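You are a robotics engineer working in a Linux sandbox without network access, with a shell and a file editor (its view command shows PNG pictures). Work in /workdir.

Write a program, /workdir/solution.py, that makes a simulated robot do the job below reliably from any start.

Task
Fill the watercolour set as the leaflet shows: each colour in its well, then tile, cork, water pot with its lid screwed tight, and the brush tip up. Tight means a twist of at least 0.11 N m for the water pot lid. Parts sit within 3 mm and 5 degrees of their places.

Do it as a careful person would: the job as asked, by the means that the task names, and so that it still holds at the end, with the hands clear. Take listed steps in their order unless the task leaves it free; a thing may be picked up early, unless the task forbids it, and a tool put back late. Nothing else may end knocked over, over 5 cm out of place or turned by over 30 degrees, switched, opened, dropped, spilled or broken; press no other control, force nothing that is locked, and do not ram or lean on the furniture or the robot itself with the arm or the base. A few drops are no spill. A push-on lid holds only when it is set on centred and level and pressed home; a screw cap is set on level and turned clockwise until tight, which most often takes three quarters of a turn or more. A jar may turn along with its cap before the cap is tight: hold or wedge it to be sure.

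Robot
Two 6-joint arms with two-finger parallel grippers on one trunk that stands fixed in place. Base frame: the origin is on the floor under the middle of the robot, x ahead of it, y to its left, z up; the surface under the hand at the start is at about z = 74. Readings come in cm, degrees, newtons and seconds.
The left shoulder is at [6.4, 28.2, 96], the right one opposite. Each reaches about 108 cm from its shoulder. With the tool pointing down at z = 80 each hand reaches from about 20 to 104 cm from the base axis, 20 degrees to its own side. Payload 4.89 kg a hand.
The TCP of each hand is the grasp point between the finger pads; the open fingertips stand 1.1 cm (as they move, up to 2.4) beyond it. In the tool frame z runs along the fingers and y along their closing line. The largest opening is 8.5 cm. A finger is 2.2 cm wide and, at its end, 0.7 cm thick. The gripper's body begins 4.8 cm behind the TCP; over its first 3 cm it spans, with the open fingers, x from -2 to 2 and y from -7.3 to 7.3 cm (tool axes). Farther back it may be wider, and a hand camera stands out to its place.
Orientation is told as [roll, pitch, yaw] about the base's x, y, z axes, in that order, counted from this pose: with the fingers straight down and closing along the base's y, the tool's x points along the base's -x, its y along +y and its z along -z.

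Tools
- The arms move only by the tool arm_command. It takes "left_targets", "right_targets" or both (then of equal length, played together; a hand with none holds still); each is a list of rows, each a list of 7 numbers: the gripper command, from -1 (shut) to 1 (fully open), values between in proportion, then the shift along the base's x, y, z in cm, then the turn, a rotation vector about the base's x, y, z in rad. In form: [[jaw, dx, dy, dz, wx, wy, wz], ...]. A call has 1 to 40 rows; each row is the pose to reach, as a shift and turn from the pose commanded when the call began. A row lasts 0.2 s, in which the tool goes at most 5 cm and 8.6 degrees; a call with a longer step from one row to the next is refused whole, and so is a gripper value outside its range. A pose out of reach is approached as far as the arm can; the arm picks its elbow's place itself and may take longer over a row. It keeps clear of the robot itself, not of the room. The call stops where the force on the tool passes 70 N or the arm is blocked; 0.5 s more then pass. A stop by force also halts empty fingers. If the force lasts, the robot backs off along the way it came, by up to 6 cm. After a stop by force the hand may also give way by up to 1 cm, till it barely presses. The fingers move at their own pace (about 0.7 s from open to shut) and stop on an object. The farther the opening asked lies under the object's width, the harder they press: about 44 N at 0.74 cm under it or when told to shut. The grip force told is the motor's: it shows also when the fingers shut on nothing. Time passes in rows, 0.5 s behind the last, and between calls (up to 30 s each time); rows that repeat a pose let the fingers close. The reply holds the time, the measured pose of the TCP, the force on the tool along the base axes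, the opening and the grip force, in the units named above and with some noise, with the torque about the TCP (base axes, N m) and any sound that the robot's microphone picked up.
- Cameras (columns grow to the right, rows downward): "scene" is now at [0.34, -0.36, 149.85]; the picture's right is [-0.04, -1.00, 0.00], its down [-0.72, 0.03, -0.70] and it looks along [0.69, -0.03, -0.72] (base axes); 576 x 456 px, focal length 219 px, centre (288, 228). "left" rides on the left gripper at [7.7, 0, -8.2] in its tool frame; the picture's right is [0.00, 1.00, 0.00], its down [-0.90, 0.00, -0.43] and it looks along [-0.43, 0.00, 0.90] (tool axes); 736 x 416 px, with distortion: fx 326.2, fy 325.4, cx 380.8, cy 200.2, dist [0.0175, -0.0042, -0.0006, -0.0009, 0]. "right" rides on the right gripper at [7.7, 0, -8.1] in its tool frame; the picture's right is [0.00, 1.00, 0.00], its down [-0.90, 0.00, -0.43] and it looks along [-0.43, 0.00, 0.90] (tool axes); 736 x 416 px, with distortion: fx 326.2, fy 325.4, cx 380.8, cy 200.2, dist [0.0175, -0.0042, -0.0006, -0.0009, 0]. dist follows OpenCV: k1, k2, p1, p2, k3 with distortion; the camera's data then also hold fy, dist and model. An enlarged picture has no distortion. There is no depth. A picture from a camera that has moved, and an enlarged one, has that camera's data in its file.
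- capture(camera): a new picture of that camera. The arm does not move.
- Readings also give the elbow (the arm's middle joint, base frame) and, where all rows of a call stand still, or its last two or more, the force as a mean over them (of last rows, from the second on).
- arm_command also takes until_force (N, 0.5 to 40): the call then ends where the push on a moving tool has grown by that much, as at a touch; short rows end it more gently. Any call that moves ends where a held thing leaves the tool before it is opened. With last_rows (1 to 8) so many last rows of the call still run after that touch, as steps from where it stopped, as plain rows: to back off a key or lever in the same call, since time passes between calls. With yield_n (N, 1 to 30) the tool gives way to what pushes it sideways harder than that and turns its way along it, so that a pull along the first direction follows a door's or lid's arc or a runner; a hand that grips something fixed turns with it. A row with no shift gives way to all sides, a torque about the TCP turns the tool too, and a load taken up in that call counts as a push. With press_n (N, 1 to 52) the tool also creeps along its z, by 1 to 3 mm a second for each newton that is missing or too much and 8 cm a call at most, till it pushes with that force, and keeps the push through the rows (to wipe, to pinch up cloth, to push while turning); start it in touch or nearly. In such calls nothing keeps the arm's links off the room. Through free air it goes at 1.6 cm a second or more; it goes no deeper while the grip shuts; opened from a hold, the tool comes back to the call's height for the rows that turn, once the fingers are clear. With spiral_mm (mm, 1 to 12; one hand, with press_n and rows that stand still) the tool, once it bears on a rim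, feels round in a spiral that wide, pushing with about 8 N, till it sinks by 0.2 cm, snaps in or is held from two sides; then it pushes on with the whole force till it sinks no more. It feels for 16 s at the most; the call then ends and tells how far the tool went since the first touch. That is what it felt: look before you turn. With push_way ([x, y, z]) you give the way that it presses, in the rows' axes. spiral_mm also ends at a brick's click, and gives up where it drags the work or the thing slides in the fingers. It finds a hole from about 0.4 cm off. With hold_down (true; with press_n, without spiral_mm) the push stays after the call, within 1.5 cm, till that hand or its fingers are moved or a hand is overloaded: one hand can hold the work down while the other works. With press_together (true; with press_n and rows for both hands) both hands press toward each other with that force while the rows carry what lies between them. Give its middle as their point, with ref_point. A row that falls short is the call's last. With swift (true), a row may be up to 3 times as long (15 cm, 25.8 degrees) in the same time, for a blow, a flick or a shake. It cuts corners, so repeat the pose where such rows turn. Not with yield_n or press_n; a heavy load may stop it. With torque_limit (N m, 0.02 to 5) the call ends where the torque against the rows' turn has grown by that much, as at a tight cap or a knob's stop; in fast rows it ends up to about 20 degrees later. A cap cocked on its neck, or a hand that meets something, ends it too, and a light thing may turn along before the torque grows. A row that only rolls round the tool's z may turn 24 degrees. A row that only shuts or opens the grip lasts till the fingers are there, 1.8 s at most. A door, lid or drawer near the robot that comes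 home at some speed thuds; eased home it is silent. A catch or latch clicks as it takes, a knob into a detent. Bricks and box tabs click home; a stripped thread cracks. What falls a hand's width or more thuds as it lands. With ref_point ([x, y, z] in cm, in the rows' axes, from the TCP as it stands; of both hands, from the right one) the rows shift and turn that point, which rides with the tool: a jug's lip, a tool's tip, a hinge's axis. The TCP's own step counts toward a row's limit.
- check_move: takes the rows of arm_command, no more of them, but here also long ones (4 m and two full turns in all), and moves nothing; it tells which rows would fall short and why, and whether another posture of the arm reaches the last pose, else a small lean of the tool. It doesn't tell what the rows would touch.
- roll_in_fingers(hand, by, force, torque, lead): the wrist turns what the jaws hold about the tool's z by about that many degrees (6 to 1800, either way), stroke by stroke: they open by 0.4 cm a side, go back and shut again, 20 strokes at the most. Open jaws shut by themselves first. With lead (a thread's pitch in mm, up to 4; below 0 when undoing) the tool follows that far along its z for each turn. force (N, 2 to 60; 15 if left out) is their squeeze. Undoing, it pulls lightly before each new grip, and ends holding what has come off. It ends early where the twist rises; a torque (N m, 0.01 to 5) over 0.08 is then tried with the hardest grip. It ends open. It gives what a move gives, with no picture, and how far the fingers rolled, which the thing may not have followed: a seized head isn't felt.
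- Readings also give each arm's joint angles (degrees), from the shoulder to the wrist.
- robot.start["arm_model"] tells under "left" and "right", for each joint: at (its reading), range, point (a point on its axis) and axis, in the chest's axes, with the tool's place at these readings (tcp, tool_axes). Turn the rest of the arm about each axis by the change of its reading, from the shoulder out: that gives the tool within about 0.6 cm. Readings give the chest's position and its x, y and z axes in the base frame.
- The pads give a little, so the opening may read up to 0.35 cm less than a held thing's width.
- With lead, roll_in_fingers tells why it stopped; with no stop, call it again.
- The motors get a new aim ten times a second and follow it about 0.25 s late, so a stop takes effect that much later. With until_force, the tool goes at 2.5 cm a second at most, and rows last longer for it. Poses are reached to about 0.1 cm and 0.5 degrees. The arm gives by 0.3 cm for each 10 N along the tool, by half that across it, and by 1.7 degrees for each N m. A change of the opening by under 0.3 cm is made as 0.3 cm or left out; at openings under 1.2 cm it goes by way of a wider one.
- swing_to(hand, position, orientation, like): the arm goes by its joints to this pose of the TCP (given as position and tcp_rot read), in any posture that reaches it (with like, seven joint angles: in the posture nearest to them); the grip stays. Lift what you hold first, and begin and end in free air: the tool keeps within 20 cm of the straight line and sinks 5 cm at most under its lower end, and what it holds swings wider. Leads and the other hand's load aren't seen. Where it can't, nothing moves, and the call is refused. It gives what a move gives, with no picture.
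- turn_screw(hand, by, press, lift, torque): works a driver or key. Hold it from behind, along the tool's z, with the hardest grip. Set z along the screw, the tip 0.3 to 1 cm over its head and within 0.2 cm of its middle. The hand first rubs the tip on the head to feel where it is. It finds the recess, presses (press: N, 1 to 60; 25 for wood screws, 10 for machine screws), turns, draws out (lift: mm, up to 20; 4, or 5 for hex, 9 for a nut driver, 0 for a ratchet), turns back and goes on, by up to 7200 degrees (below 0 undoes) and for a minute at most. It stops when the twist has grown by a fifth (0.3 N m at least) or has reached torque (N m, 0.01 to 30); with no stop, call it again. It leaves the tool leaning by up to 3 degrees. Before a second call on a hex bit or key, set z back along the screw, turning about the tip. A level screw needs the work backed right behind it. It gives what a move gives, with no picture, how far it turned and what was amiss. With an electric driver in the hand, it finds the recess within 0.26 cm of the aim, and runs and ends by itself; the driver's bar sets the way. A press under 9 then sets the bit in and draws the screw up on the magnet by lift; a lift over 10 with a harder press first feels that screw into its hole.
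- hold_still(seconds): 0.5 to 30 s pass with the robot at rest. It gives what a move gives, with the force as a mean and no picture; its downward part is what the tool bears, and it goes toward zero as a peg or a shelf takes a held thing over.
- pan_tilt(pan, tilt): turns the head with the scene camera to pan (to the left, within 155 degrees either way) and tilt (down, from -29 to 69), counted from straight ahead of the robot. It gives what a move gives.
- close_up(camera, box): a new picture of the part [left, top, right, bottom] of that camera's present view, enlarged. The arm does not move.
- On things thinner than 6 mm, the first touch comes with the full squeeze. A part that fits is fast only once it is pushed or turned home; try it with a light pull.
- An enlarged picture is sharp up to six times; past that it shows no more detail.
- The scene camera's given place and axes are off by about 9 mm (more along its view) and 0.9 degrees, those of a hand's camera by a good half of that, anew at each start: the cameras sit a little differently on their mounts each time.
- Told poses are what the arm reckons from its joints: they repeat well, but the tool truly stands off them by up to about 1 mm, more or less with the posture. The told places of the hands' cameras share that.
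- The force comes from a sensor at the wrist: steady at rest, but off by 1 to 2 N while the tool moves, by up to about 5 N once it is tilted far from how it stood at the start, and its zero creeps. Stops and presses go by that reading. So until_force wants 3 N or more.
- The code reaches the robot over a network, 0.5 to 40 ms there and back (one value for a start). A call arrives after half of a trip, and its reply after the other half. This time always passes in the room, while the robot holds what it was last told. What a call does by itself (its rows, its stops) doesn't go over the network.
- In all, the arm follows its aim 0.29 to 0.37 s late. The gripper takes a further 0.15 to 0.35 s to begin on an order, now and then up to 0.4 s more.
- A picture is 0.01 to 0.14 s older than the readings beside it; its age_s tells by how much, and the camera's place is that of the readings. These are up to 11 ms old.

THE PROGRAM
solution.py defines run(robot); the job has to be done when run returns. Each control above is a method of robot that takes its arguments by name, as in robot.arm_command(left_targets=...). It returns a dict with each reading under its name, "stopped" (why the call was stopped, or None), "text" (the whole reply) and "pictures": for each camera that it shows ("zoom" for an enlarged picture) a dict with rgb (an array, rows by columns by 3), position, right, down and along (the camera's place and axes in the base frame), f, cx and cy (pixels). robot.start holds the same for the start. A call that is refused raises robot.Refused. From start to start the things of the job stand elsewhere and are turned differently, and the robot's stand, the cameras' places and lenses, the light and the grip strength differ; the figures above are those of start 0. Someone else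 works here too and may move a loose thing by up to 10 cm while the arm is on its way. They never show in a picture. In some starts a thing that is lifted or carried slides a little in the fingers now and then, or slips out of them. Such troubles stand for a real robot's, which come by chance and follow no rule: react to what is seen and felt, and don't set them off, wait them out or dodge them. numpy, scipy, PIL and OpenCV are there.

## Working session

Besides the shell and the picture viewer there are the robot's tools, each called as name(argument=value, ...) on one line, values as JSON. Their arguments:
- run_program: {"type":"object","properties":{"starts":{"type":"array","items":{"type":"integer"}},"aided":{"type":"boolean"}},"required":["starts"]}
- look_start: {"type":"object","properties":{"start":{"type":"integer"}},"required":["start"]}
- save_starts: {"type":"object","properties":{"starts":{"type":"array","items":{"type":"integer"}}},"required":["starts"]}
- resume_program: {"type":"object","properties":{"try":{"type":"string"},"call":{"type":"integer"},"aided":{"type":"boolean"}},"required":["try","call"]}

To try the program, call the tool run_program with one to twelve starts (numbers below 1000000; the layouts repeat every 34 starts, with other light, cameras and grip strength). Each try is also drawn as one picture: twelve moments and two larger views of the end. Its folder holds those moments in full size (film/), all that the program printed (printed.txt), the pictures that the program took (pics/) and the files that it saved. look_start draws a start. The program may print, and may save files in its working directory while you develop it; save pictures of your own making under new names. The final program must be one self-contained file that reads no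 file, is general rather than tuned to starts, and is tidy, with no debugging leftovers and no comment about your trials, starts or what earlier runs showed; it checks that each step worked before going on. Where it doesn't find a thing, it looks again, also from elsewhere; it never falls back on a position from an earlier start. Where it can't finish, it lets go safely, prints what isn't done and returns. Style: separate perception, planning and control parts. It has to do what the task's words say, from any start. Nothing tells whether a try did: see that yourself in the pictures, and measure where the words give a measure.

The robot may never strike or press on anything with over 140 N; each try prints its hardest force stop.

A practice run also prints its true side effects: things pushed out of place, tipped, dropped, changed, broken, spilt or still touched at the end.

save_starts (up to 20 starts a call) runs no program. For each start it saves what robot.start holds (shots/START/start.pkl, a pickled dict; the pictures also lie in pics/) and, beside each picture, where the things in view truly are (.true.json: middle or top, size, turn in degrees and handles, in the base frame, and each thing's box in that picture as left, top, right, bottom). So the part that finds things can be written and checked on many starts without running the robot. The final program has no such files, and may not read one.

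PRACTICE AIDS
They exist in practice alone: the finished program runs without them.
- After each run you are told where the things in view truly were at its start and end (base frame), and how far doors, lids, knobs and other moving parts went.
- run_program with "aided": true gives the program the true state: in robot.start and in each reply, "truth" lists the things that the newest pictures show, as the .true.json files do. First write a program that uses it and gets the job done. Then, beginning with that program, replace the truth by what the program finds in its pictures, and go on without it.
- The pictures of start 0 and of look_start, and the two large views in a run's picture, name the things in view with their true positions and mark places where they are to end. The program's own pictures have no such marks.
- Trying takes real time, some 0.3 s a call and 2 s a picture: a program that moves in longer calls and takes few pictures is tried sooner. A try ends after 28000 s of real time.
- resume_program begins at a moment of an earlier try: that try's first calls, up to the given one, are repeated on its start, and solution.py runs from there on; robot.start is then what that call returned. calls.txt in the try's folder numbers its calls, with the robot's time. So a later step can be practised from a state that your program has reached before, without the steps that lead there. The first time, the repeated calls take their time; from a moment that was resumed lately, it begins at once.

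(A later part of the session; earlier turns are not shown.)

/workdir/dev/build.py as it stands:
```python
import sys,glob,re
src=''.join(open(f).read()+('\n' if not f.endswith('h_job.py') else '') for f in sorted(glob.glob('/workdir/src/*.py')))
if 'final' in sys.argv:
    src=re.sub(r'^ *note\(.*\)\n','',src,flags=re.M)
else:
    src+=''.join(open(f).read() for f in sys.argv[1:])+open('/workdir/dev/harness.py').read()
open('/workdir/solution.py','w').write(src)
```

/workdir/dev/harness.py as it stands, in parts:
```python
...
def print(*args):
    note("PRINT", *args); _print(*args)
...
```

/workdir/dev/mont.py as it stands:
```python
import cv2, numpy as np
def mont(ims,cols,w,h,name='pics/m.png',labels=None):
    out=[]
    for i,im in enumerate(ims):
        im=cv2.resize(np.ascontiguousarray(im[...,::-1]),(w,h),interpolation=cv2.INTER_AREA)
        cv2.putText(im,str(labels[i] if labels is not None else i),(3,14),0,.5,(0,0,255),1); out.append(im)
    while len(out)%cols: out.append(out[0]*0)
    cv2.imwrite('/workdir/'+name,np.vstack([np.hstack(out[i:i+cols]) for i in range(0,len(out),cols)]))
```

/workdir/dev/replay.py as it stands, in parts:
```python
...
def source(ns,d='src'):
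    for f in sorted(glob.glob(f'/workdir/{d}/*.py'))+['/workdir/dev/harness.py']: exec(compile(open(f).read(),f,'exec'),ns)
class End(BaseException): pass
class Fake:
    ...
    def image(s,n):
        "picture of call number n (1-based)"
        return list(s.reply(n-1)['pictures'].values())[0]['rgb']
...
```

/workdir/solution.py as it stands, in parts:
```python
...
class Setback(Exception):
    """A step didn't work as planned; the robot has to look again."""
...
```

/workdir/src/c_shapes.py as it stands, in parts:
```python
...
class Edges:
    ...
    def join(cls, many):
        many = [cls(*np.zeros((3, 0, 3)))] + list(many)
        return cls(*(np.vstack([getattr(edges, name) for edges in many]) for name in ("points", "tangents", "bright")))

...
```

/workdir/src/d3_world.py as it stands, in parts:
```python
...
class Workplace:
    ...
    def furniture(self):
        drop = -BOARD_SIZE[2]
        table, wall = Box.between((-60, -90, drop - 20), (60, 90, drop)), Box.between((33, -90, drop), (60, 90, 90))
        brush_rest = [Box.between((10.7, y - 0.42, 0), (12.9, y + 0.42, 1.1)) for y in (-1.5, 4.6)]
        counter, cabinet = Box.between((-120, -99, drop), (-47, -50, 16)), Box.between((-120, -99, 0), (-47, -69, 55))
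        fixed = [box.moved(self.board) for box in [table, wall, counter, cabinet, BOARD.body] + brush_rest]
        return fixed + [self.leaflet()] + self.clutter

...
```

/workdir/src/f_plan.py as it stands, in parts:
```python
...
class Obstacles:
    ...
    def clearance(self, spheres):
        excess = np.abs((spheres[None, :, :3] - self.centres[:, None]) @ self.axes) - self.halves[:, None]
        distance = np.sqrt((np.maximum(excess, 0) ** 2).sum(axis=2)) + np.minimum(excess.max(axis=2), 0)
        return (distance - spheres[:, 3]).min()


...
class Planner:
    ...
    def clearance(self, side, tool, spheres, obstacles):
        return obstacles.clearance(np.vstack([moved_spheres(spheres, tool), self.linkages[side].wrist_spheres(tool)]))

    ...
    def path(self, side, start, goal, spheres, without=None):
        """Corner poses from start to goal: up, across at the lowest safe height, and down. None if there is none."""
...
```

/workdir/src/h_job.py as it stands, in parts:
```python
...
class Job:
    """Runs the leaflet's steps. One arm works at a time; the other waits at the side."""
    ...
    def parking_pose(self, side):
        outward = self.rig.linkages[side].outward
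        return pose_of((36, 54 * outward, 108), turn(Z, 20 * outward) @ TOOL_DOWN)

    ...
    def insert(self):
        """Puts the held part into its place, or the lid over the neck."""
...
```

```bash
cd /workdir && cat > dev/t64.py <<'EOF'
import sys; sys.path.insert(0,'/workdir/dev')
from replay import *
runs=[r for r in sorted(glob.glob('/workdir/runs/0[34]*')) if glob.glob(r+'/log.pkl') and r.split('/')[-1][:3] in ('030','031','036','037','039','045','046')]
for run in runs[int(sys.argv[1])::2]:
    ns={}; source(ns); Job=ns['Job']; ns['print']=lambda *a:None
    def stock(self,view):
        p=self.place; o=ns['Obstacles'](p.furniture())
        c=[self.planner.clearance(s,self.parking_pose(s),ns['hand_spheres'](8.52),o) for s in ('right','left')]
        raise End('%s %.2f park %s'%(np.round((p.board-p.holder)[:2,3],2),ns['heading'](p.board),np.round(c,1)))
    Job.take_stock=stock
    try: ns['_run'](ns['_Recorder'](Fake(run)))
    except End as e: print(run[-13:],e,flush=True)
EOF
(timeout 550 python3 dev/t64.py 0 > /tmp/a.txt 2>&1 & timeout 550 python3 dev/t64.py 1 > /tmp/b.txt 2>&1; wait); sort /tmp/a.txt /tmp/b.txt | cut -c1-90
```

```text
/045_start137 [ 3.52 -0.  ] 0.07 park [16.2 32.9]
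030_start3002 [3.48 0.01] -0.02 park [17.8 32.8]
030_start3009 [3.49 0.01] 0.10 park [19.4 32.9]
030_start3011 [3.5  0.01] 0.01 park [16.5 32.9]
030_start3012 [3.41 6.81] -0.02 park [16.2 32.9]
030_start3013 [ 3.49 -0.  ] -0.08 park [22.2 32.8]
030_start3014 [3.49 0.  ] 0.00 park [19.5 32.8]
030_start3015 [ 3.5  -0.02] 0.09 park [17.9 32.9]
030_start3016 [3.5 0. ] 0.01 park [18.3 32.9]
030_start3017 [ 3.5  -0.01] 0.04 park [20.6 32.9]
030_start3018 [3.52 0.  ] -0.02 park [14.1 32.8]
030_start3019 [3.49 0.03] 0.17 park [17.8 32.8]
030_start3020 [3.49 0.01] 0.07 park [16.2 32.8]
031_start3021 [ 3.52 -0.01] -0.08 park [19.3 32.9]
031_start3022 [3.51 0.02] 0.12 park [14.2 32.8]
031_start3023 [3.49 0.  ] -0.11 park [16.5 32.9]
031_start3024 [3.49 0.01] -0.01 park [16.2 32.9]
031_start3025 [ 3.49 -0.  ] 0.13 park [19.5 32.9]
031_start3026 [3.5  0.01] 0.09 park [14.1 32.9]
031_start3027 [ 3.52 -0.01] -0.01 park [16.2 32.8]
031_start3028 diverged at 15: close_up for arm_command
031_start3029 [ 3.51 -0.02] -0.06 park [18.3 32.9]
031_start3030 [3.49 0.  ] 0.03 park [16.2 32.8]
031_start3031 [3.52 0.02] 0.11 park [16.3 32.9]
031_start3032 [3.49 0.01] -0.04 park [19.5 32.8]
036_start2001 [3.49 0.03] 0.04 park [19.2 32.9]
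036_start2002 [3.52 0.  ] 0.01 park [14.1 32.8]
036_start2003 [ 3.51 -0.02] 0.08 park [16.6 32.9]
036_start2004 [3.5 0. ] 0.05 park [16.1 32.8]
037_start2005 [3.48 0.  ] 0.01 park [19.5 32.9]
037_start2006 [3.5 0. ] -0.09 park [14.1 32.8]
037_start2007 [3.51 0.  ] -0.00 park [16.2 32.9]
037_start2008 [ 3.51 -0.02] 0.03 park [18.2 32.8]
039_start2011 [3.5 0. ] -0.17 park [16.3 32.9]
039_start2014 [3.48 0.01] 0.05 park [18.2 32.8]
039_start2015 diverged at 18: close_up for arm_command
039_start2018 [ 3.49 -0.01] -0.10 park [20.5 32.8]
039_start2019 [3.48 0.  ] -0.09 park [20.4 32.8]
039_start2020 [3.49 0.01] 0.04 park [19.4 32.8]
045_start2008 [ 3.51 -0.02] 0.01 park [18.2 32.8]
045_start2019 [3.49 0.01] -0.09 park [20.4 32.8]
045_start4043 [3.5 0. ] -0.02 park [16.5 32.8]
046_start5000 [ 3.51 -0.01] 0.05 park [18.2 32.8]
046_start5001 [ 3.5 -0. ] -0.01 park [18.2 32.8]
046_start5002 [  3.5  -10.99] 0.01 park [21.1 32.8]
046_start5003 [3.5  0.02] 0.02 park [16.2 32.9]
046_start5004 [3.49 0.01] 0.05 park [19.5 32.8]
046_start5005 [3.51 0.01] 0.06 park [16.5 32.8]
046_start5006 diverged at 15: close_up for arm_command
046_start5007 [3.49 0.  ] -0.04 park [17.8 32.8]
```

```bash
cd /workdir && cat > dev/x12.py <<'EOF'


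_start = Job.start
def _twice(self):
    "stress: the first start ends in a setback"
    _start(self)
    if not hasattr(self, "again"):
        self.again = True
        raise Setback("forced")
Job.start = _twice
EOF
python3 dev/build.py dev/x11.py dev/x12.py && cp -r src src_bak_047
```

```text
(no output)
```

run_program(starts=[5002,5008,5010,5018])

```text
start 5002: the program ran to its end; ended at 758 s after 419 calls; force stops 0; side effects: none; picture: runs/047_start5002/film.png
truly, at the start (base frame, cm): pan holder middle [79.6, -12.0, 76.0], turned -90.0 degrees; yellow paint pan middle [74.4, -43.7, 75.7], turned -136.0 degrees; orange paint pan middle [99.4, 14.7, 75.4], turned 133.0 degrees; red paint pan middle [90.8, -50.6, 75.7], turned -90.0 degrees; pink paint pan middle [72.6, 8.0, 75.7], turned -94.0 degrees; purple paint pan middle [71.0, -49.3, 75.7], turned 94.0 degrees; blue paint pan middle [68.8, 26.8, 75.7], turned 156.0 degrees; teal paint pan middle [80.6, 8.0, 75.7], turned -94.0 degrees; green paint pan middle [57.2, -25.9, 74.8], turned -15.0 degrees; brown paint pan middle [84.5, 14.1, 75.7], turned 108.0 degrees; beige paint pan middle [80.5, -50.4, 75.7], turned -128.0 degrees; grey paint pan middle [93.0, -27.6, 75.7], turned -135.0 degrees; black paint pan middle [58.8, 13.6, 74.8], turned 166.0 degrees; mixing tile middle [93.3, 26.4, 75.7], turned -102.0 degrees; cork dabbing block middle [94.4, -1.2, 76.0], turned -55.0 degrees; square water pot middle [88.1, -37.3, 76.9], turned 26.0 degrees
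truly, at the end (base frame, cm): pan holder middle [79.7, -12.0, 76.0], turned -90.0 degrees; yellow paint pan middle [86.1, -1.0, 77.2], turned -90.0 degrees; orange paint pan middle [86.1, -5.4, 77.2], turned 90.0 degrees; red paint pan middle [86.1, -9.8, 77.2], turned -90.0 degrees; pink paint pan middle [86.1, -14.2, 77.2], turned -90.0 degrees; purple paint pan middle [86.1, -18.6, 77.2], turned 90.0 degrees; blue paint pan middle [86.1, -23.0, 77.2], turned 90.0 degrees; teal paint pan middle [80.5, -1.0, 77.2], turned -90.0 degrees; green paint pan middle [80.5, -5.5, 77.2], turned 90.0 degrees; brown paint pan middle [80.5, -9.9, 77.2], turned 90.0 degrees; beige paint pan middle [80.5, -14.2, 77.2], turned -90.0 degrees; grey paint pan middle [80.5, -18.6, 77.2], turned -90.0 degrees; black paint pan middle [80.5, -23.0, 77.2], turned 90.0 degrees; mixing tile middle [74.1, -3.9, 77.2], turned 90.0 degrees; cork dabbing block middle [74.1, -12.3, 77.5], turned -90.0 degrees; square water pot middle [74.1, -18.6, 78.4], turned -1.0 degrees
MODE e1.25 /workdir/runs/047_start5002
forced; starting again
brown: the part isn't where it was measured; looking again
The set is filled.
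real 521 cpu 48

start 5008: the program ran to its end; ended at 942 s after 511 calls; force stops 0; side effects: none; picture: runs/047_start5008/film.png
truly, at the start (base frame, cm): pan holder middle [79.6, -17.0, 76.0], turned -90.0 degrees; yellow paint pan middle [68.8, -46.7, 75.7], turned 140.0 degrees; orange paint pan middle [84.5, 24.6, 75.3], turned 34.0 degrees; red paint pan middle [81.6, -53.1, 75.7], turned 95.0 degrees; pink paint pan middle [57.6, -12.3, 74.8], turned -111.0 degrees; purple paint pan middle [69.7, -40.1, 75.7], turned -44.0 degrees; blue paint pan middle [66.3, 21.9, 75.3], turned -76.0 degrees; teal paint pan middle [84.1, 1.9, 75.7], turned 135.0 degrees; green paint pan middle [52.0, -33.9, 74.8], turned -29.0 degrees; brown paint pan middle [100.0, 7.5, 75.2], turned 3.0 degrees; beige paint pan middle [99.3, -44.8, 75.5], turned -90.0 degrees; grey paint pan middle [80.6, -37.0, 75.7], turned -91.0 degrees; black paint pan middle [69.9, 9.5, 75.7], turned -36.0 degrees; mixing tile middle [90.9, 18.6, 75.7], turned 84.0 degrees; cork dabbing block middle [90.3, 4.7, 76.0], turned 173.0 degrees; square water pot middle [98.5, -51.2, 76.9], turned -93.0 degrees
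truly, at the end (base frame, cm): pan holder middle [79.6, -17.0, 76.0], turned -90.0 degrees; yellow paint pan middle [86.0, -6.1, 77.2], turned 90.0 degrees; orange paint pan middle [86.0, -10.5, 77.2], turned -90.0 degrees; red paint pan middle [86.0, -14.8, 77.2], turned 90.0 degrees; pink paint pan middle [86.0, -19.2, 77.2], turned -90.0 degrees; purple paint pan middle [86.1, -23.6, 77.2], turned -90.0 degrees; blue paint pan middle [86.0, -28.0, 77.2], turned -90.0 degrees; teal paint pan middle [80.4, -6.0, 77.2], turned 90.0 degrees; green paint pan middle [80.4, -10.4, 77.2], turned -90.0 degrees; brown paint pan middle [80.4, -14.8, 77.2], turned -90.0 degrees; beige paint pan middle [80.4, -19.2, 77.2], turned -90.0 degrees; grey paint pan middle [80.4, -23.6, 77.2], turned -90.0 degrees; black paint pan middle [80.4, -28.0, 77.2], turned -90.0 degrees; mixing tile middle [74.0, -8.8, 77.2], turned 90.0 degrees; cork dabbing block middle [74.0, -17.2, 77.5], turned 90.0 degrees; square water pot middle [74.0, -23.6, 78.4], turned -91.0 degrees
MODE b0.9 /workdir/runs/047_start5008
forced; starting again
The set is filled.
real 630 cpu 76

start 5010: the program ran to its end; ended at 893 s after 461 calls; force stops 0; side effects: none; picture: runs/047_start5010/film.png
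truly, at the start (base frame, cm): pan holder middle [79.6, -22.0, 76.0], turned -90.0 degrees; yellow paint pan middle [66.2, -59.3, 75.3], turned -104.0 degrees; orange paint pan middle [88.8, 18.5, 75.6], turned -32.0 degrees; red paint pan middle [94.8, -62.3, 75.6], turned -162.0 degrees; pink paint pan middle [60.5, -16.9, 74.8], turned -81.0 degrees; purple paint pan middle [73.6, -55.8, 75.7], turned -83.0 degrees; blue paint pan middle [75.0, 20.2, 75.3], turned -96.0 degrees; teal paint pan middle [95.5, -13.3, 75.7], turned -104.0 degrees; green paint pan middle [66.6, -49.2, 75.4], turned 75.0 degrees; brown paint pan middle [86.8, 8.3, 75.7], turned -86.0 degrees; beige paint pan middle [86.0, -59.3, 75.7], turned 45.0 degrees; grey paint pan middle [83.4, -40.0, 75.7], turned -97.0 degrees; black paint pan middle [70.3, 4.1, 75.7], turned 153.0 degrees; mixing tile middle [96.3, 9.0, 75.7], turned -174.0 degrees; cork dabbing block middle [89.5, 1.4, 76.0], turned 84.0 degrees; square water pot middle [90.0, -51.6, 76.9], turned 169.0 degrees
truly, at the end (base frame, cm): pan holder middle [79.7, -21.9, 76.0], turned -90.0 degrees; yellow paint pan middle [86.1, -10.9, 77.2], turned -90.0 degrees; orange paint pan middle [86.2, -15.3, 77.2], turned -90.0 degrees; red paint pan middle [86.2, -19.7, 77.2], turned -90.0 degrees; pink paint pan middle [86.2, -24.1, 77.2], turned -90.0 degrees; purple paint pan middle [86.2, -28.5, 77.2], turned -90.0 degrees; blue paint pan middle [86.2, -32.9, 77.2], turned 90.0 degrees; teal paint pan middle [80.5, -10.9, 77.2], turned -90.0 degrees; green paint pan middle [80.5, -15.3, 77.2], turned 90.0 degrees; brown paint pan middle [80.5, -19.7, 77.2], turned -90.0 degrees; beige paint pan middle [80.5, -24.1, 77.2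], turned 90.0 degrees; grey paint pan middle [80.5, -28.5, 77.2], turned -90.0 degrees; black paint pan middle [80.6, -32.9, 77.2], turned 91.0 degrees; mixing tile middle [74.1, -13.8, 77.2], turned 90.0 degrees; cork dabbing block middle [74.1, -22.1, 77.5], turned 90.0 degrees; square water pot middle [74.1, -28.5, 78.4], turned 179.0 degrees
MODE e1.25 /workdir/runs/047_start5010
forced; starting again
blue: the part isn't where it was measured; looking again
The set is filled.
real 651 cpu 72

start 5018: the program ran to its end; ended at 1200 s after 751 calls; force stops 0; side effects: none; picture: runs/047_start5018/film.png
truly, at the start (base frame, cm): pan holder middle [79.7, -18.8, 76.0], turned 91.0 degrees; yellow paint pan middle [65.8, -24.9, 75.3], turned 43.0 degrees; orange paint pan middle [90.8, 29.2, 75.2], turned -94.0 degrees; red paint pan middle [81.0, -53.1, 75.3], turned -178.0 degrees; pink paint pan middle [54.0, -7.9, 74.8], turned 157.0 degrees; purple paint pan middle [73.3, -37.0, 75.7], turned 67.0 degrees; blue paint pan middle [71.7, 19.4, 75.7], turned 152.0 degrees; teal paint pan middle [80.2, 9.2, 75.7], turned 121.0 degrees; green paint pan middle [62.6, -32.4, 74.8], turned 175.0 degrees; brown paint pan middle [81.1, 18.2, 75.7], turned 74.0 degrees; beige paint pan middle [67.6, -54.3, 74.8], turned 94.0 degrees; grey paint pan middle [93.7, -22.4, 75.7], turned -72.0 degrees; black paint pan middle [56.1, 18.6, 74.8], turned -137.0 degrees; mixing tile middle [98.0, 16.7, 75.7], turned -141.0 degrees; cork dabbing block middle [93.2, 1.5, 76.0], turned -16.0 degrees; square water pot middle [89.1, -38.1, 76.9], turned 14.0 degrees
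truly, at the end (base frame, cm): pan holder middle [79.7, -18.8, 76.0], turned 91.0 degrees; yellow paint pan middle [73.5, -29.9, 77.2], turned 91.0 degrees; orange paint pan middle [73.4, -25.5, 77.2], turned -89.0 degrees; red paint pan middle [73.3, -21.1, 77.2], turned -89.0 degrees; pink paint pan middle [73.3, -16.7, 77.2], turned 91.0 degrees; purple paint pan middle [73.1, -12.3, 77.2], turned 91.0 degrees; blue paint pan middle [73.1, -7.9, 77.2], turned 91.0 degrees; teal paint pan middle [79.2, -29.8, 77.2], turned 92.0 degrees; green paint pan middle [79.1, -25.4, 77.2], turned 91.0 degrees; brown paint pan middle [78.9, -21.0, 77.2], turned 91.0 degrees; beige paint pan middle [78.9, -16.6, 77.2], turned 91.0 degrees; grey paint pan middle [78.8, -12.2, 77.2], turned -89.0 degrees; black paint pan middle [78.7, -7.8, 77.2], turned -89.0 degrees; mixing tile middle [98.0, 16.7, 75.7], turned -141.0 degrees; cork dabbing block middle [93.2, 1.5, 76.0], turned -16.0 degrees; square water pot middle [89.1, -38.1, 76.9], turned 14.0 degrees
MODE e1.25 /workdir/runs/047_start5018
forced; starting again
orange: the hand didn't arrive (stopped in row 23 (left hand): the held thing left the tool; the commanded pose is now the measured one); looking again
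yellow: the part isn't where it was measured; looking again
brown: the hand didn't arrive (stopped in row 4 (right hand): the held thing left the tool; the commanded pose is now the measured one); looking again
black: the part isn't where it was seen; looking again
tile: the part isn't where it was seen; looking again
tile: the part isn't in sight; looking again
tile: the part isn't where it was seen; looking again
tile: the part isn't in sight; looking again
tile: the part isn't where it was seen; looking again
tile: the part isn't where it was seen; looking again
tile: the part isn't where it was seen; looking again
, line 1829, in follow
    stopped = self.call("arm_command", **{side + "_targets": rows}, **options)
  File "solution.py", line 1809, in call
    self.readings = getattr(self.robot, control)(**arguments)
                    ~~~~~~~~~~~~~~~~~~~~~~~~~~~~^^^^^^^^^^^^^
  File "solution.py", line 2564, in call
    reply = getattr(self._r, name)(**kw)
  File "solution.py", line 2621, in call
    if len(_LOG['calls']) > globals().get('MAX_CALLS', 750): raise RuntimeError('dev abort')
                                                             ^^^^^^^^^^^^^^^^^^^^^^^^^^^^^^^
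RuntimeError: dev abort

real 802 cpu 139
```

```bash
cd /workdir && grep -n "tile" runs/047_start5018/notes.txt | grep -v "seen \[" | grep -v dropped | cut -c1-170 | head -30; grep "tile tile" runs/047_start5018/notes.txt | sed 's/^\([0-9]*\):.*\(\[tile tile[^]]*\]\).*/\1 \2/' | head -12; grep "calibration\|gains" runs/047_start5018/notes.txt | cut -c1-200
```

```text
13:56: inspect tile(88.64,-0.19,78.37 h120 t34) [0.04 0.08] tile(88.43,-0.39,78.62 h120 t37)
57:142: inspect tile(88.53,-0.18,78.42 h120 t34) [] tile(88.53,-0.18,78.42 h120 t34)
90:190: inspect tile(81.84,-9.51,80.18 h125 t29) [0.10 0.09] tile(81.75,-9.75,80.06 h125 t30)
93:196: inspect tile(82.42,-8.11,80.40 h118 t28) [0.06 0.11] tile(82.38,-8.16,80.20 h116 t29)
245:433: gone tile(99.97,2.43,76.97 h-166 t17)
308:527: inspect tile(97.37,16.23,76.08 h129 t8) [0.22 0.36] tile(97.37,16.33,75.97 h130 t6)
309:527: PRINT tile: the part isn't where it was seen; looking again
312:540: inspect tile(106.14,31.61,75.76 h91 t11) [0.49 0.15] tile(106.16,31.62,75.60 h91 t11)
313:545: inspect tile(70.15,-4.89,81.61 h1 t86) [0.22 0.08] tile(70.02,-4.88,81.53 h-5 t86)
326:562: inspect tile(100.44,10.82,77.19 h-59 t77) [0.14 0.26] tile(100.74,10.75,76.32 h-55 t73)
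347:583: PRINT tile: the part isn't in sight; looking again
364:611: inspect tile(85.11,-34.09,78.11 h49 t33) [] tile(85.11,-34.09,78.11 h49 t33)
365:611: PRINT tile: the part isn't where it was seen; looking again
398:656: inspect tile(82.30,-4.62,80.25 h-132 t27) [0.04 0.09] tile(82.14,-4.71,80.37 h-134 t25)
401:658: PRINT tile: the part isn't in sight; looking again
404:671: inspect tile(104.61,-57.99,75.15 h91 t4) [0.29 0.20] tile(104.76,-58.13,74.88 h90 t3)
405:671: PRINT tile: the part isn't where it was seen; looking again
420:697: inspect tile(74.69,-12.99,81.01 h160 t34) [0.26 0.15] tile(74.56,-13.24,81.33 h163 t33)
421:697: PRINT tile: the part isn't where it was seen; looking again
446:734: inspect tile(105.51,-63.10,77.12 h-131 t30) [0.35 0.27] tile(105.58,-63.15,77.03 h-130 t31)
447:734: PRINT tile: the part isn't where it was seen; looking again
450:747: inspect tile(102.66,-57.62,75.64 h83 t12) [0.36 0.11] tile(102.83,-57.81,75.40 h85 t12)
35 [tile tile(88.64,-0.19,78.37 h120 t34) 0.58 0.00]
62 [tile tile(97.30,16.32,76.21 h130 t7) 0.74 0.00]
125 [tile tile(88.53,-0.18,78.42 h120 t34) 0.65 0.00]
180 [tile tile(81.84,-9.51,80.18 h125 t29) 0.58 0.00]
192 [tile tile(82.42,-8.11,80.40 h118 t28) 0.62 0.00]
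234 [tile tile(88.49,-0.18,78.46 h120 t34) 0.62 0.00]
272 [tile tile(105.97,31.54,75.69 h91 t9) 0.63 0.00]
410 [tile tile(99.97,2.43,76.97 h-166 t17) 0.73 0.00]
433 [tile tile(106.14,31.61,75.76 h91 t11) 0.67 0.00]
447 [tile tile(97.37,16.23,76.08 h129 t8) 0.76 0.00]
558 [tile tile(100.44,10.82,77.19 h-59 t77) 0.59 0.00]
606 [tile tile(85.11,-34.09,78.11 h49 t33) 0.81 0.00]
35: calibration [0.92 0.91 0.95 0.99 0.96 0.95 0.94 0.97 0.96 0.92 0.97]
35: gains {'scene': array([0.99364145, 0.98211067, 1.02424787]), 'right': array([1.01746515, 1.01090905, 0.9716258 ]), 'left': array([1.05252228, 0.99625522, 0.9512225 ])}
125: calibration [0.92 0.91 0.96 1.00 0.96 0.95 0.93 0.98 0.98 0.91 0.97]
125: gains {'scene': array([0.98740239, 0.98545419, 1.02714342]), 'right': array([1.02077544, 1.00816666, 0.9710579 ]), 'left': array([1.05120385, 0.99395357, 0.95484258])}
```

```bash
cd /workdir && python3 - <<'EOF'
import sys; sys.path.insert(0,'/workdir/dev')
from replay import *
f=Fake('runs/047_start5018')
ns=[n for n in range(520,528) if f.log['calls'][n-1][0]=='close_up']
ims=[f.image(n) for n in ns]
ims+=[np.clip(i*1.25,0,255).astype(np.uint8) for i in ims]
print(ns)
mont(ims,2,600,340)
EOF
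```

```text
[525, 527]
```

View /workdir/pics/m.png

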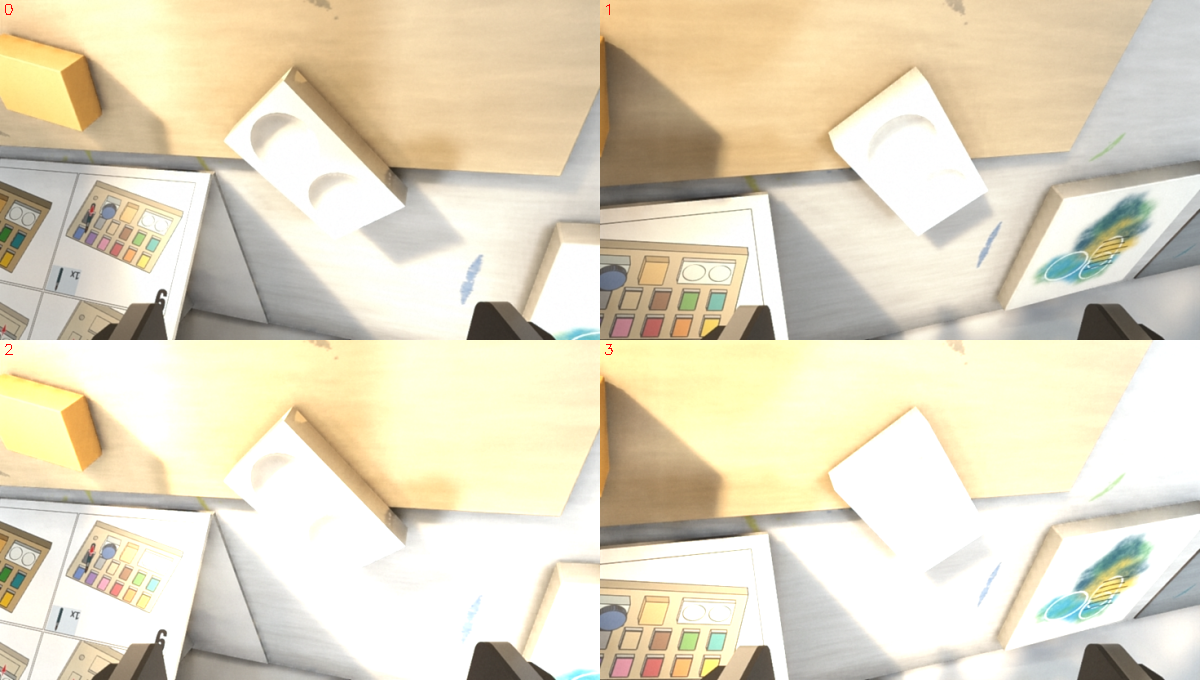

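```bash
cd /workdir && python3 dev/build.py
```

```text
(no output)
```

save_starts(starts=[6000,6001,6002,6003,6004,6005,6006,6007,6008,6009,6010,6011,6012,6013,6014,6015,6016,6017,6018,6019])

```text
shots/6000: start.pkl, pics/000_scene.true.json, pics/000_right.true.json, pics/000_left.true.json
shots/6001: start.pkl, pics/000_scene.true.json, pics/000_right.true.json, pics/000_left.true.json
shots/6002: start.pkl, pics/000_scene.true.json, pics/000_right.true.json, pics/000_left.true.json
shots/6003: start.pkl, pics/000_scene.true.json, pics/000_right.true.json, pics/000_left.true.json
shots/6004: start.pkl, pics/000_scene.true.json, pics/000_right.true.json, pics/000_left.true.json
shots/6005: start.pkl, pics/000_scene.true.json, pics/000_right.true.json, pics/000_left.true.json
shots/6006: start.pkl, pics/000_scene.true.json, pics/000_right.true.json, pics/000_left.true.json
shots/6007: start.pkl, pics/000_scene.true.json, pics/000_right.true.json, pics/000_left.true.json
shots/6008: start.pkl, pics/000_scene.true.json, pics/000_right.true.json, pics/000_left.true.json
shots/6009: start.pkl, pics/000_scene.true.json, pics/000_right.true.json, pics/000_left.true.json
shots/6010: start.pkl, pics/000_scene.true.json, pics/000_right.true.json, pics/000_left.true.json
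shots/6011: start.pkl, pics/000_scene.true.json, pics/000_right.true.json, pics/000_left.true.json
shots/6012: start.pkl, pics/000_scene.true.json, pics/000_right.true.json, pics/000_left.true.json
shots/6013: start.pkl, pics/000_scene.true.json, pics/000_right.true.json, pics/000_left.true.json
shots/6014: start.pkl, pics/000_scene.true.json, pics/000_right.true.json, pics/000_left.true.json
shots/6015: start.pkl, pics/000_scene.true.json, pics/000_right.true.json, pics/000_left.true.json
shots/6016: start.pkl, pics/000_scene.true.json, pics/000_right.true.json, pics/000_left.true.json
shots/6017: start.pkl, pics/000_scene.true.json, pics/000_right.true.json, pics/000_left.true.json
shots/6018: start.pkl, pics/000_scene.true.json, pics/000_right.true.json, pics/000_left.true.json
shots/6019: start.pkl, pics/000_scene.true.json, pics/000_right.true.json, pics/000_left.true.json
```

save_starts(starts=[6020,6021,6022,6023,6024,6025,6026,6027,6028,6029,6030,6031,6032,6033,6034,6035,6036,6037,6038,6039])

```text
shots/6020: start.pkl, pics/000_scene.true.json, pics/000_right.true.json, pics/000_left.true.json
shots/6021: start.pkl, pics/000_scene.true.json, pics/000_right.true.json, pics/000_left.true.json
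shots/6022: start.pkl, pics/000_scene.true.json, pics/000_right.true.json, pics/000_left.true.json
shots/6023: start.pkl, pics/000_scene.true.json, pics/000_right.true.json, pics/000_left.true.json
shots/6024: start.pkl, pics/000_scene.true.json, pics/000_right.true.json, pics/000_left.true.json
shots/6025: start.pkl, pics/000_scene.true.json, pics/000_right.true.json, pics/000_left.true.json
shots/6026: start.pkl, pics/000_scene.true.json, pics/000_right.true.json, pics/000_left.true.json
shots/6027: start.pkl, pics/000_scene.true.json, pics/000_right.true.json, pics/000_left.true.json
shots/6028: start.pkl, pics/000_scene.true.json, pics/000_right.true.json, pics/000_left.true.json
shots/6029: start.pkl, pics/000_scene.true.json, pics/000_right.true.json, pics/000_left.true.json
shots/6030: start.pkl, pics/000_scene.true.json, pics/000_right.true.json, pics/000_left.true.json
shots/6031: start.pkl, pics/000_scene.true.json, pics/000_right.true.json, pics/000_left.true.json
shots/6032: start.pkl, pics/000_scene.true.json, pics/000_right.true.json, pics/000_left.true.json
shots/6033: start.pkl, pics/000_scene.true.json, pics/000_right.true.json, pics/000_left.true.json
shots/6034: start.pkl, pics/000_scene.true.json, pics/000_right.true.json, pics/000_left.true.json
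shots/6035: start.pkl, pics/000_scene.true.json, pics/000_right.true.json, pics/000_left.true.json
shots/6036: start.pkl, pics/000_scene.true.json, pics/000_right.true.json, pics/000_left.true.json
shots/6037: start.pkl, pics/000_scene.true.json, pics/000_right.true.json, pics/000_left.true.json
shots/6038: start.pkl, pics/000_scene.true.json, pics/000_right.true.json, pics/000_left.true.json
shots/6039: start.pkl, pics/000_scene.true.json, pics/000_right.true.json, pics/000_left.true.json
```

save_starts(starts=[6040,6041,6042,6043,6044,6045,6046,6047,6048,6049,6050,6051,6052,6053,6054,6055,6056,6057,6058,6059])

```text
shots/6040: start.pkl, pics/000_scene.true.json, pics/000_right.true.json, pics/000_left.true.json
shots/6041: start.pkl, pics/000_scene.true.json, pics/000_right.true.json, pics/000_left.true.json
shots/6042: start.pkl, pics/000_scene.true.json, pics/000_right.true.json, pics/000_left.true.json
shots/6043: start.pkl, pics/000_scene.true.json, pics/000_right.true.json, pics/000_left.true.json
shots/6044: start.pkl, pics/000_scene.true.json, pics/000_right.true.json, pics/000_left.true.json
shots/6045: start.pkl, pics/000_scene.true.json, pics/000_right.true.json, pics/000_left.true.json
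shots/6046: start.pkl, pics/000_scene.true.json, pics/000_right.true.json, pics/000_left.true.json
shots/6047: start.pkl, pics/000_scene.true.json, pics/000_right.true.json, pics/000_left.true.json
shots/6048: start.pkl, pics/000_scene.true.json, pics/000_right.true.json, pics/000_left.true.json
shots/6049: start.pkl, pics/000_scene.true.json, pics/000_right.true.json, pics/000_left.true.json
shots/6050: start.pkl, pics/000_scene.true.json, pics/000_right.true.json, pics/000_left.true.json
shots/6051: start.pkl, pics/000_scene.true.json, pics/000_right.true.json, pics/000_left.true.json
shots/6052: start.pkl, pics/000_scene.true.json, pics/000_right.true.json, pics/000_left.true.json
shots/6053: start.pkl, pics/000_scene.true.json, pics/000_right.true.json, pics/000_left.true.json
shots/6054: start.pkl, pics/000_scene.true.json, pics/000_right.true.json, pics/000_left.true.json
shots/6055: start.pkl, pics/000_scene.true.json, pics/000_right.true.json, pics/000_left.true.json
shots/6056: start.pkl, pics/000_scene.true.json, pics/000_right.true.json, pics/000_left.true.json
shots/6057: start.pkl, pics/000_scene.true.json, pics/000_right.true.json, pics/000_left.true.json
shots/6058: start.pkl, pics/000_scene.true.json, pics/000_right.true.json, pics/000_left.true.json
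shots/6059: start.pkl, pics/000_scene.true.json, pics/000_right.true.json, pics/000_left.true.json
```

save_starts(starts=[6060,6061,6062,6063,6064,6065,6066,6067,6068,6069,6070,6071,6072,6073,6074,6075,6076,6077,6078,6079])

```text
shots/6060: start.pkl, pics/000_scene.true.json, pics/000_right.true.json, pics/000_left.true.json
shots/6061: start.pkl, pics/000_scene.true.json, pics/000_right.true.json, pics/000_left.true.json
shots/6062: start.pkl, pics/000_scene.true.json, pics/000_right.true.json, pics/000_left.true.json
shots/6063: start.pkl, pics/000_scene.true.json, pics/000_right.true.json, pics/000_left.true.json
shots/6064: start.pkl, pics/000_scene.true.json, pics/000_right.true.json, pics/000_left.true.json
shots/6065: start.pkl, pics/000_scene.true.json, pics/000_right.true.json, pics/000_left.true.json
shots/6066: start.pkl, pics/000_scene.true.json, pics/000_right.true.json, pics/000_left.true.json
shots/6067: start.pkl, pics/000_scene.true.json, pics/000_right.true.json, pics/000_left.true.json
shots/6068: start.pkl, pics/000_scene.true.json, pics/000_right.true.json, pics/000_left.true.json
shots/6069: start.pkl, pics/000_scene.true.json, pics/000_right.true.json, pics/000_left.true.json
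shots/6070: start.pkl, pics/000_scene.true.json, pics/000_right.true.json, pics/000_left.true.json
shots/6071: start.pkl, pics/000_scene.true.json, pics/000_right.true.json, pics/000_left.true.json
shots/6072: start.pkl, pics/000_scene.true.json, pics/000_right.true.json, pics/000_left.true.json
shots/6073: start.pkl, pics/000_scene.true.json, pics/000_right.true.json, pics/000_left.true.json
shots/6074: start.pkl, pics/000_scene.true.json, pics/000_right.true.json, pics/000_left.true.json
shots/6075: start.pkl, pics/000_scene.true.json, pics/000_right.true.json, pics/000_left.true.json
shots/6076: start.pkl, pics/000_scene.true.json, pics/000_right.true.json, pics/000_left.true.json
shots/6077: start.pkl, pics/000_scene.true.json, pics/000_right.true.json, pics/000_left.true.json
shots/6078: start.pkl, pics/000_scene.true.json, pics/000_right.true.json, pics/000_left.true.json
shots/6079: start.pkl, pics/000_scene.true.json, pics/000_right.true.json, pics/000_left.true.json
```

save_starts(starts=[6080,6081,6082,6083,6084,6085,6086,6087,6088,6089,6090,6091,6092,6093,6094,6095,6096,6097,6098,6099])

```text
shots/6080: start.pkl, pics/000_scene.true.json, pics/000_right.true.json, pics/000_left.true.json
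shots/6081: start.pkl, pics/000_scene.true.json, pics/000_right.true.json, pics/000_left.true.json
shots/6082: start.pkl, pics/000_scene.true.json, pics/000_right.true.json, pics/000_left.true.json
shots/6083: start.pkl, pics/000_scene.true.json, pics/000_right.true.json, pics/000_left.true.json
shots/6084: start.pkl, pics/000_scene.true.json, pics/000_right.true.json, pics/000_left.true.json
shots/6085: start.pkl, pics/000_scene.true.json, pics/000_right.true.json, pics/000_left.true.json
shots/6086: start.pkl, pics/000_scene.true.json, pics/000_right.true.json, pics/000_left.true.json
shots/6087: start.pkl, pics/000_scene.true.json, pics/000_right.true.json, pics/000_left.true.json
shots/6088: start.pkl, pics/000_scene.true.json, pics/000_right.true.json, pics/000_left.true.json
shots/6089: start.pkl, pics/000_scene.true.json, pics/000_right.true.json, pics/000_left.true.json
shots/6090: start.pkl, pics/000_scene.true.json, pics/000_right.true.json, pics/000_left.true.json
shots/6091: start.pkl, pics/000_scene.true.json, pics/000_right.true.json, pics/000_left.true.json
shots/6092: start.pkl, pics/000_scene.true.json, pics/000_right.true.json, pics/000_left.true.json
shots/6093: start.pkl, pics/000_scene.true.json, pics/000_right.true.json, pics/000_left.true.json
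shots/6094: start.pkl, pics/000_scene.true.json, pics/000_right.true.json, pics/000_left.true.json
shots/6095: start.pkl, pics/000_scene.true.json, pics/000_right.true.json, pics/000_left.true.json
shots/6096: start.pkl, pics/000_scene.true.json, pics/000_right.true.json, pics/000_left.true.json
shots/6097: start.pkl, pics/000_scene.true.json, pics/000_right.true.json, pics/000_left.true.json
shots/6098: start.pkl, pics/000_scene.true.json, pics/000_right.true.json, pics/000_left.true.json
shots/6099: start.pkl, pics/000_scene.true.json, pics/000_right.true.json, pics/000_left.true.json
```

save_starts(starts=[6100,6101,6102,6103,6104,6105,6106,6107,6108,6109,6110,6111,6112,6113,6114,6115,6116,6117,6118,6119])

```text
shots/6100: start.pkl, pics/000_scene.true.json, pics/000_right.true.json, pics/000_left.true.json
shots/6101: start.pkl, pics/000_scene.true.json, pics/000_right.true.json, pics/000_left.true.json
shots/6102: start.pkl, pics/000_scene.true.json, pics/000_right.true.json, pics/000_left.true.json
shots/6103: start.pkl, pics/000_scene.true.json, pics/000_right.true.json, pics/000_left.true.json
shots/6104: start.pkl, pics/000_scene.true.json, pics/000_right.true.json, pics/000_left.true.json
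shots/6105: start.pkl, pics/000_scene.true.json, pics/000_right.true.json, pics/000_left.true.json
shots/6106: start.pkl, pics/000_scene.true.json, pics/000_right.true.json, pics/000_left.true.json
shots/6107: start.pkl, pics/000_scene.true.json, pics/000_right.true.json, pics/000_left.true.json
shots/6108: start.pkl, pics/000_scene.true.json, pics/000_right.true.json, pics/000_left.true.json
shots/6109: start.pkl, pics/000_scene.true.json, pics/000_right.true.json, pics/000_left.true.json
shots/6110: start.pkl, pics/000_scene.true.json, pics/000_right.true.json, pics/000_left.true.json
shots/6111: start.pkl, pics/000_scene.true.json, pics/000_right.true.json, pics/000_left.true.json
shots/6112: start.pkl, pics/000_scene.true.json, pics/000_right.true.json, pics/000_left.true.json
shots/6113: start.pkl, pics/000_scene.true.json, pics/000_right.true.json, pics/000_left.true.json
shots/6114: start.pkl, pics/000_scene.true.json, pics/000_right.true.json, pics/000_left.true.json
shots/6115: start.pkl, pics/000_scene.true.json, pics/000_right.true.json, pics/000_left.true.json
shots/6116: start.pkl, pics/000_scene.true.json, pics/000_right.true.json, pics/000_left.true.json
shots/6117: start.pkl, pics/000_scene.true.json, pics/000_right.true.json, pics/000_left.true.json
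shots/6118: start.pkl, pics/000_scene.true.json, pics/000_right.true.json, pics/000_left.true.json
shots/6119: start.pkl, pics/000_scene.true.json, pics/000_right.true.json, pics/000_left.true.json
```

```bash
cd /workdir && cat > dev/t65.py <<'EOF'
"rank starts by how extreme their first pictures are"
import glob,cv2,numpy as np,json
S={}
for d in glob.glob('/workdir/runs/0[1-4]*/pics')+glob.glob('/workdir/shots/6???/pics'):
    st=int(d.split('/')[-2].split('start')[-1])
    if st in S or int(d.split('/')[-2][:3]) in (32,35,40,41) and 'runs' in d: continue
    f={}
    for c in ('scene','right','left'):
        im=cv2.imread(f'{d}/000_{c}.png')
        if im is None: break
        x=im.astype(np.float32)/255; g=x.mean(2)
        lap=cv2.filter2D(g,-1,np.array([[1,-2,1],[-2,4,-2],[1,-2,1]],np.float32))
        e=lambda s: np.percentile(np.hypot(*np.gradient(cv2.GaussianBlur(g,(0,0),s))),99.5)
        m=np.median(x[g>np.percentile(g,55)],0)
        f[c]=dict(clip=(x.min(2)>0.98).mean(),dark=-np.percentile(g,80),noise=np.median(abs(lap)),blur=-e(0.5)/e(2.0),red=m[2]/m[0],blue=m[0]/m[2])
    else: S[st]=f
print(len(S))
for k in ('clip','dark','noise','blur','red','blue'):
    for name,cs in (('scene',('scene',)),('hand',('right','left'))):
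        v={s:max(f[c][k] for c in cs) for s,f in S.items()}
        o=sorted(v,key=lambda s:-v[s])
        print(k,name,'median %.3f'%np.median(list(v.values())),' '.join('%d:%.3f'%(s,v[s]) for s in o[:6]))
EOF
python3 dev/t65.py
```

```text
299
clip scene median 0.005 6034:0.109 6079:0.096 2007:0.090 6053:0.087 4021:0.072 1023:0.071
clip hand median 0.000 2019:0.349 6082:0.346 4013:0.308 6058:0.226 5002:0.226 6034:0.193
dark scene median -0.710 121:-0.510 138:-0.524 6012:-0.531 132:-0.533 6093:-0.533 6097:-0.558
dark hand median -0.735 122:-0.341 6015:-0.529 6013:-0.531 3001:-0.544 3008:-0.544 117:-0.559
noise scene median 0.014 3011:0.026 2011:0.025 3029:0.025 6047:0.025 3021:0.025 4021:0.024
noise hand median 0.012 1015:0.020 6068:0.020 4023:0.020 6022:0.020 6073:0.018 133:0.018
blur scene median -2.560 6088:-2.119 4042:-2.152 4038:-2.159 4017:-2.168 6074:-2.169 3031:-2.171
blur hand median -2.007 1012:-1.630 6058:-1.692 1003:-1.692 104:-1.694 4033:-1.702 6010:-1.707
red scene median 1.070 2008:1.323 6110:1.319 2000:1.298 42:1.280 6040:1.276 4022:1.245
red hand median 1.197 4043:1.603 131:1.590 6067:1.516 6047:1.511 6045:1.504 129:1.483
blue scene median 0.934 6089:1.124 6097:1.098 2001:1.083 2020:1.073 6075:1.065 3014:1.063
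blue hand median 0.898 5010:1.291 6009:1.075 2019:1.070 1022:1.046 59:1.037 2020:1.034
```

```bash
cd /workdir; grep -c _Worse solution.py
```

```text
0
```

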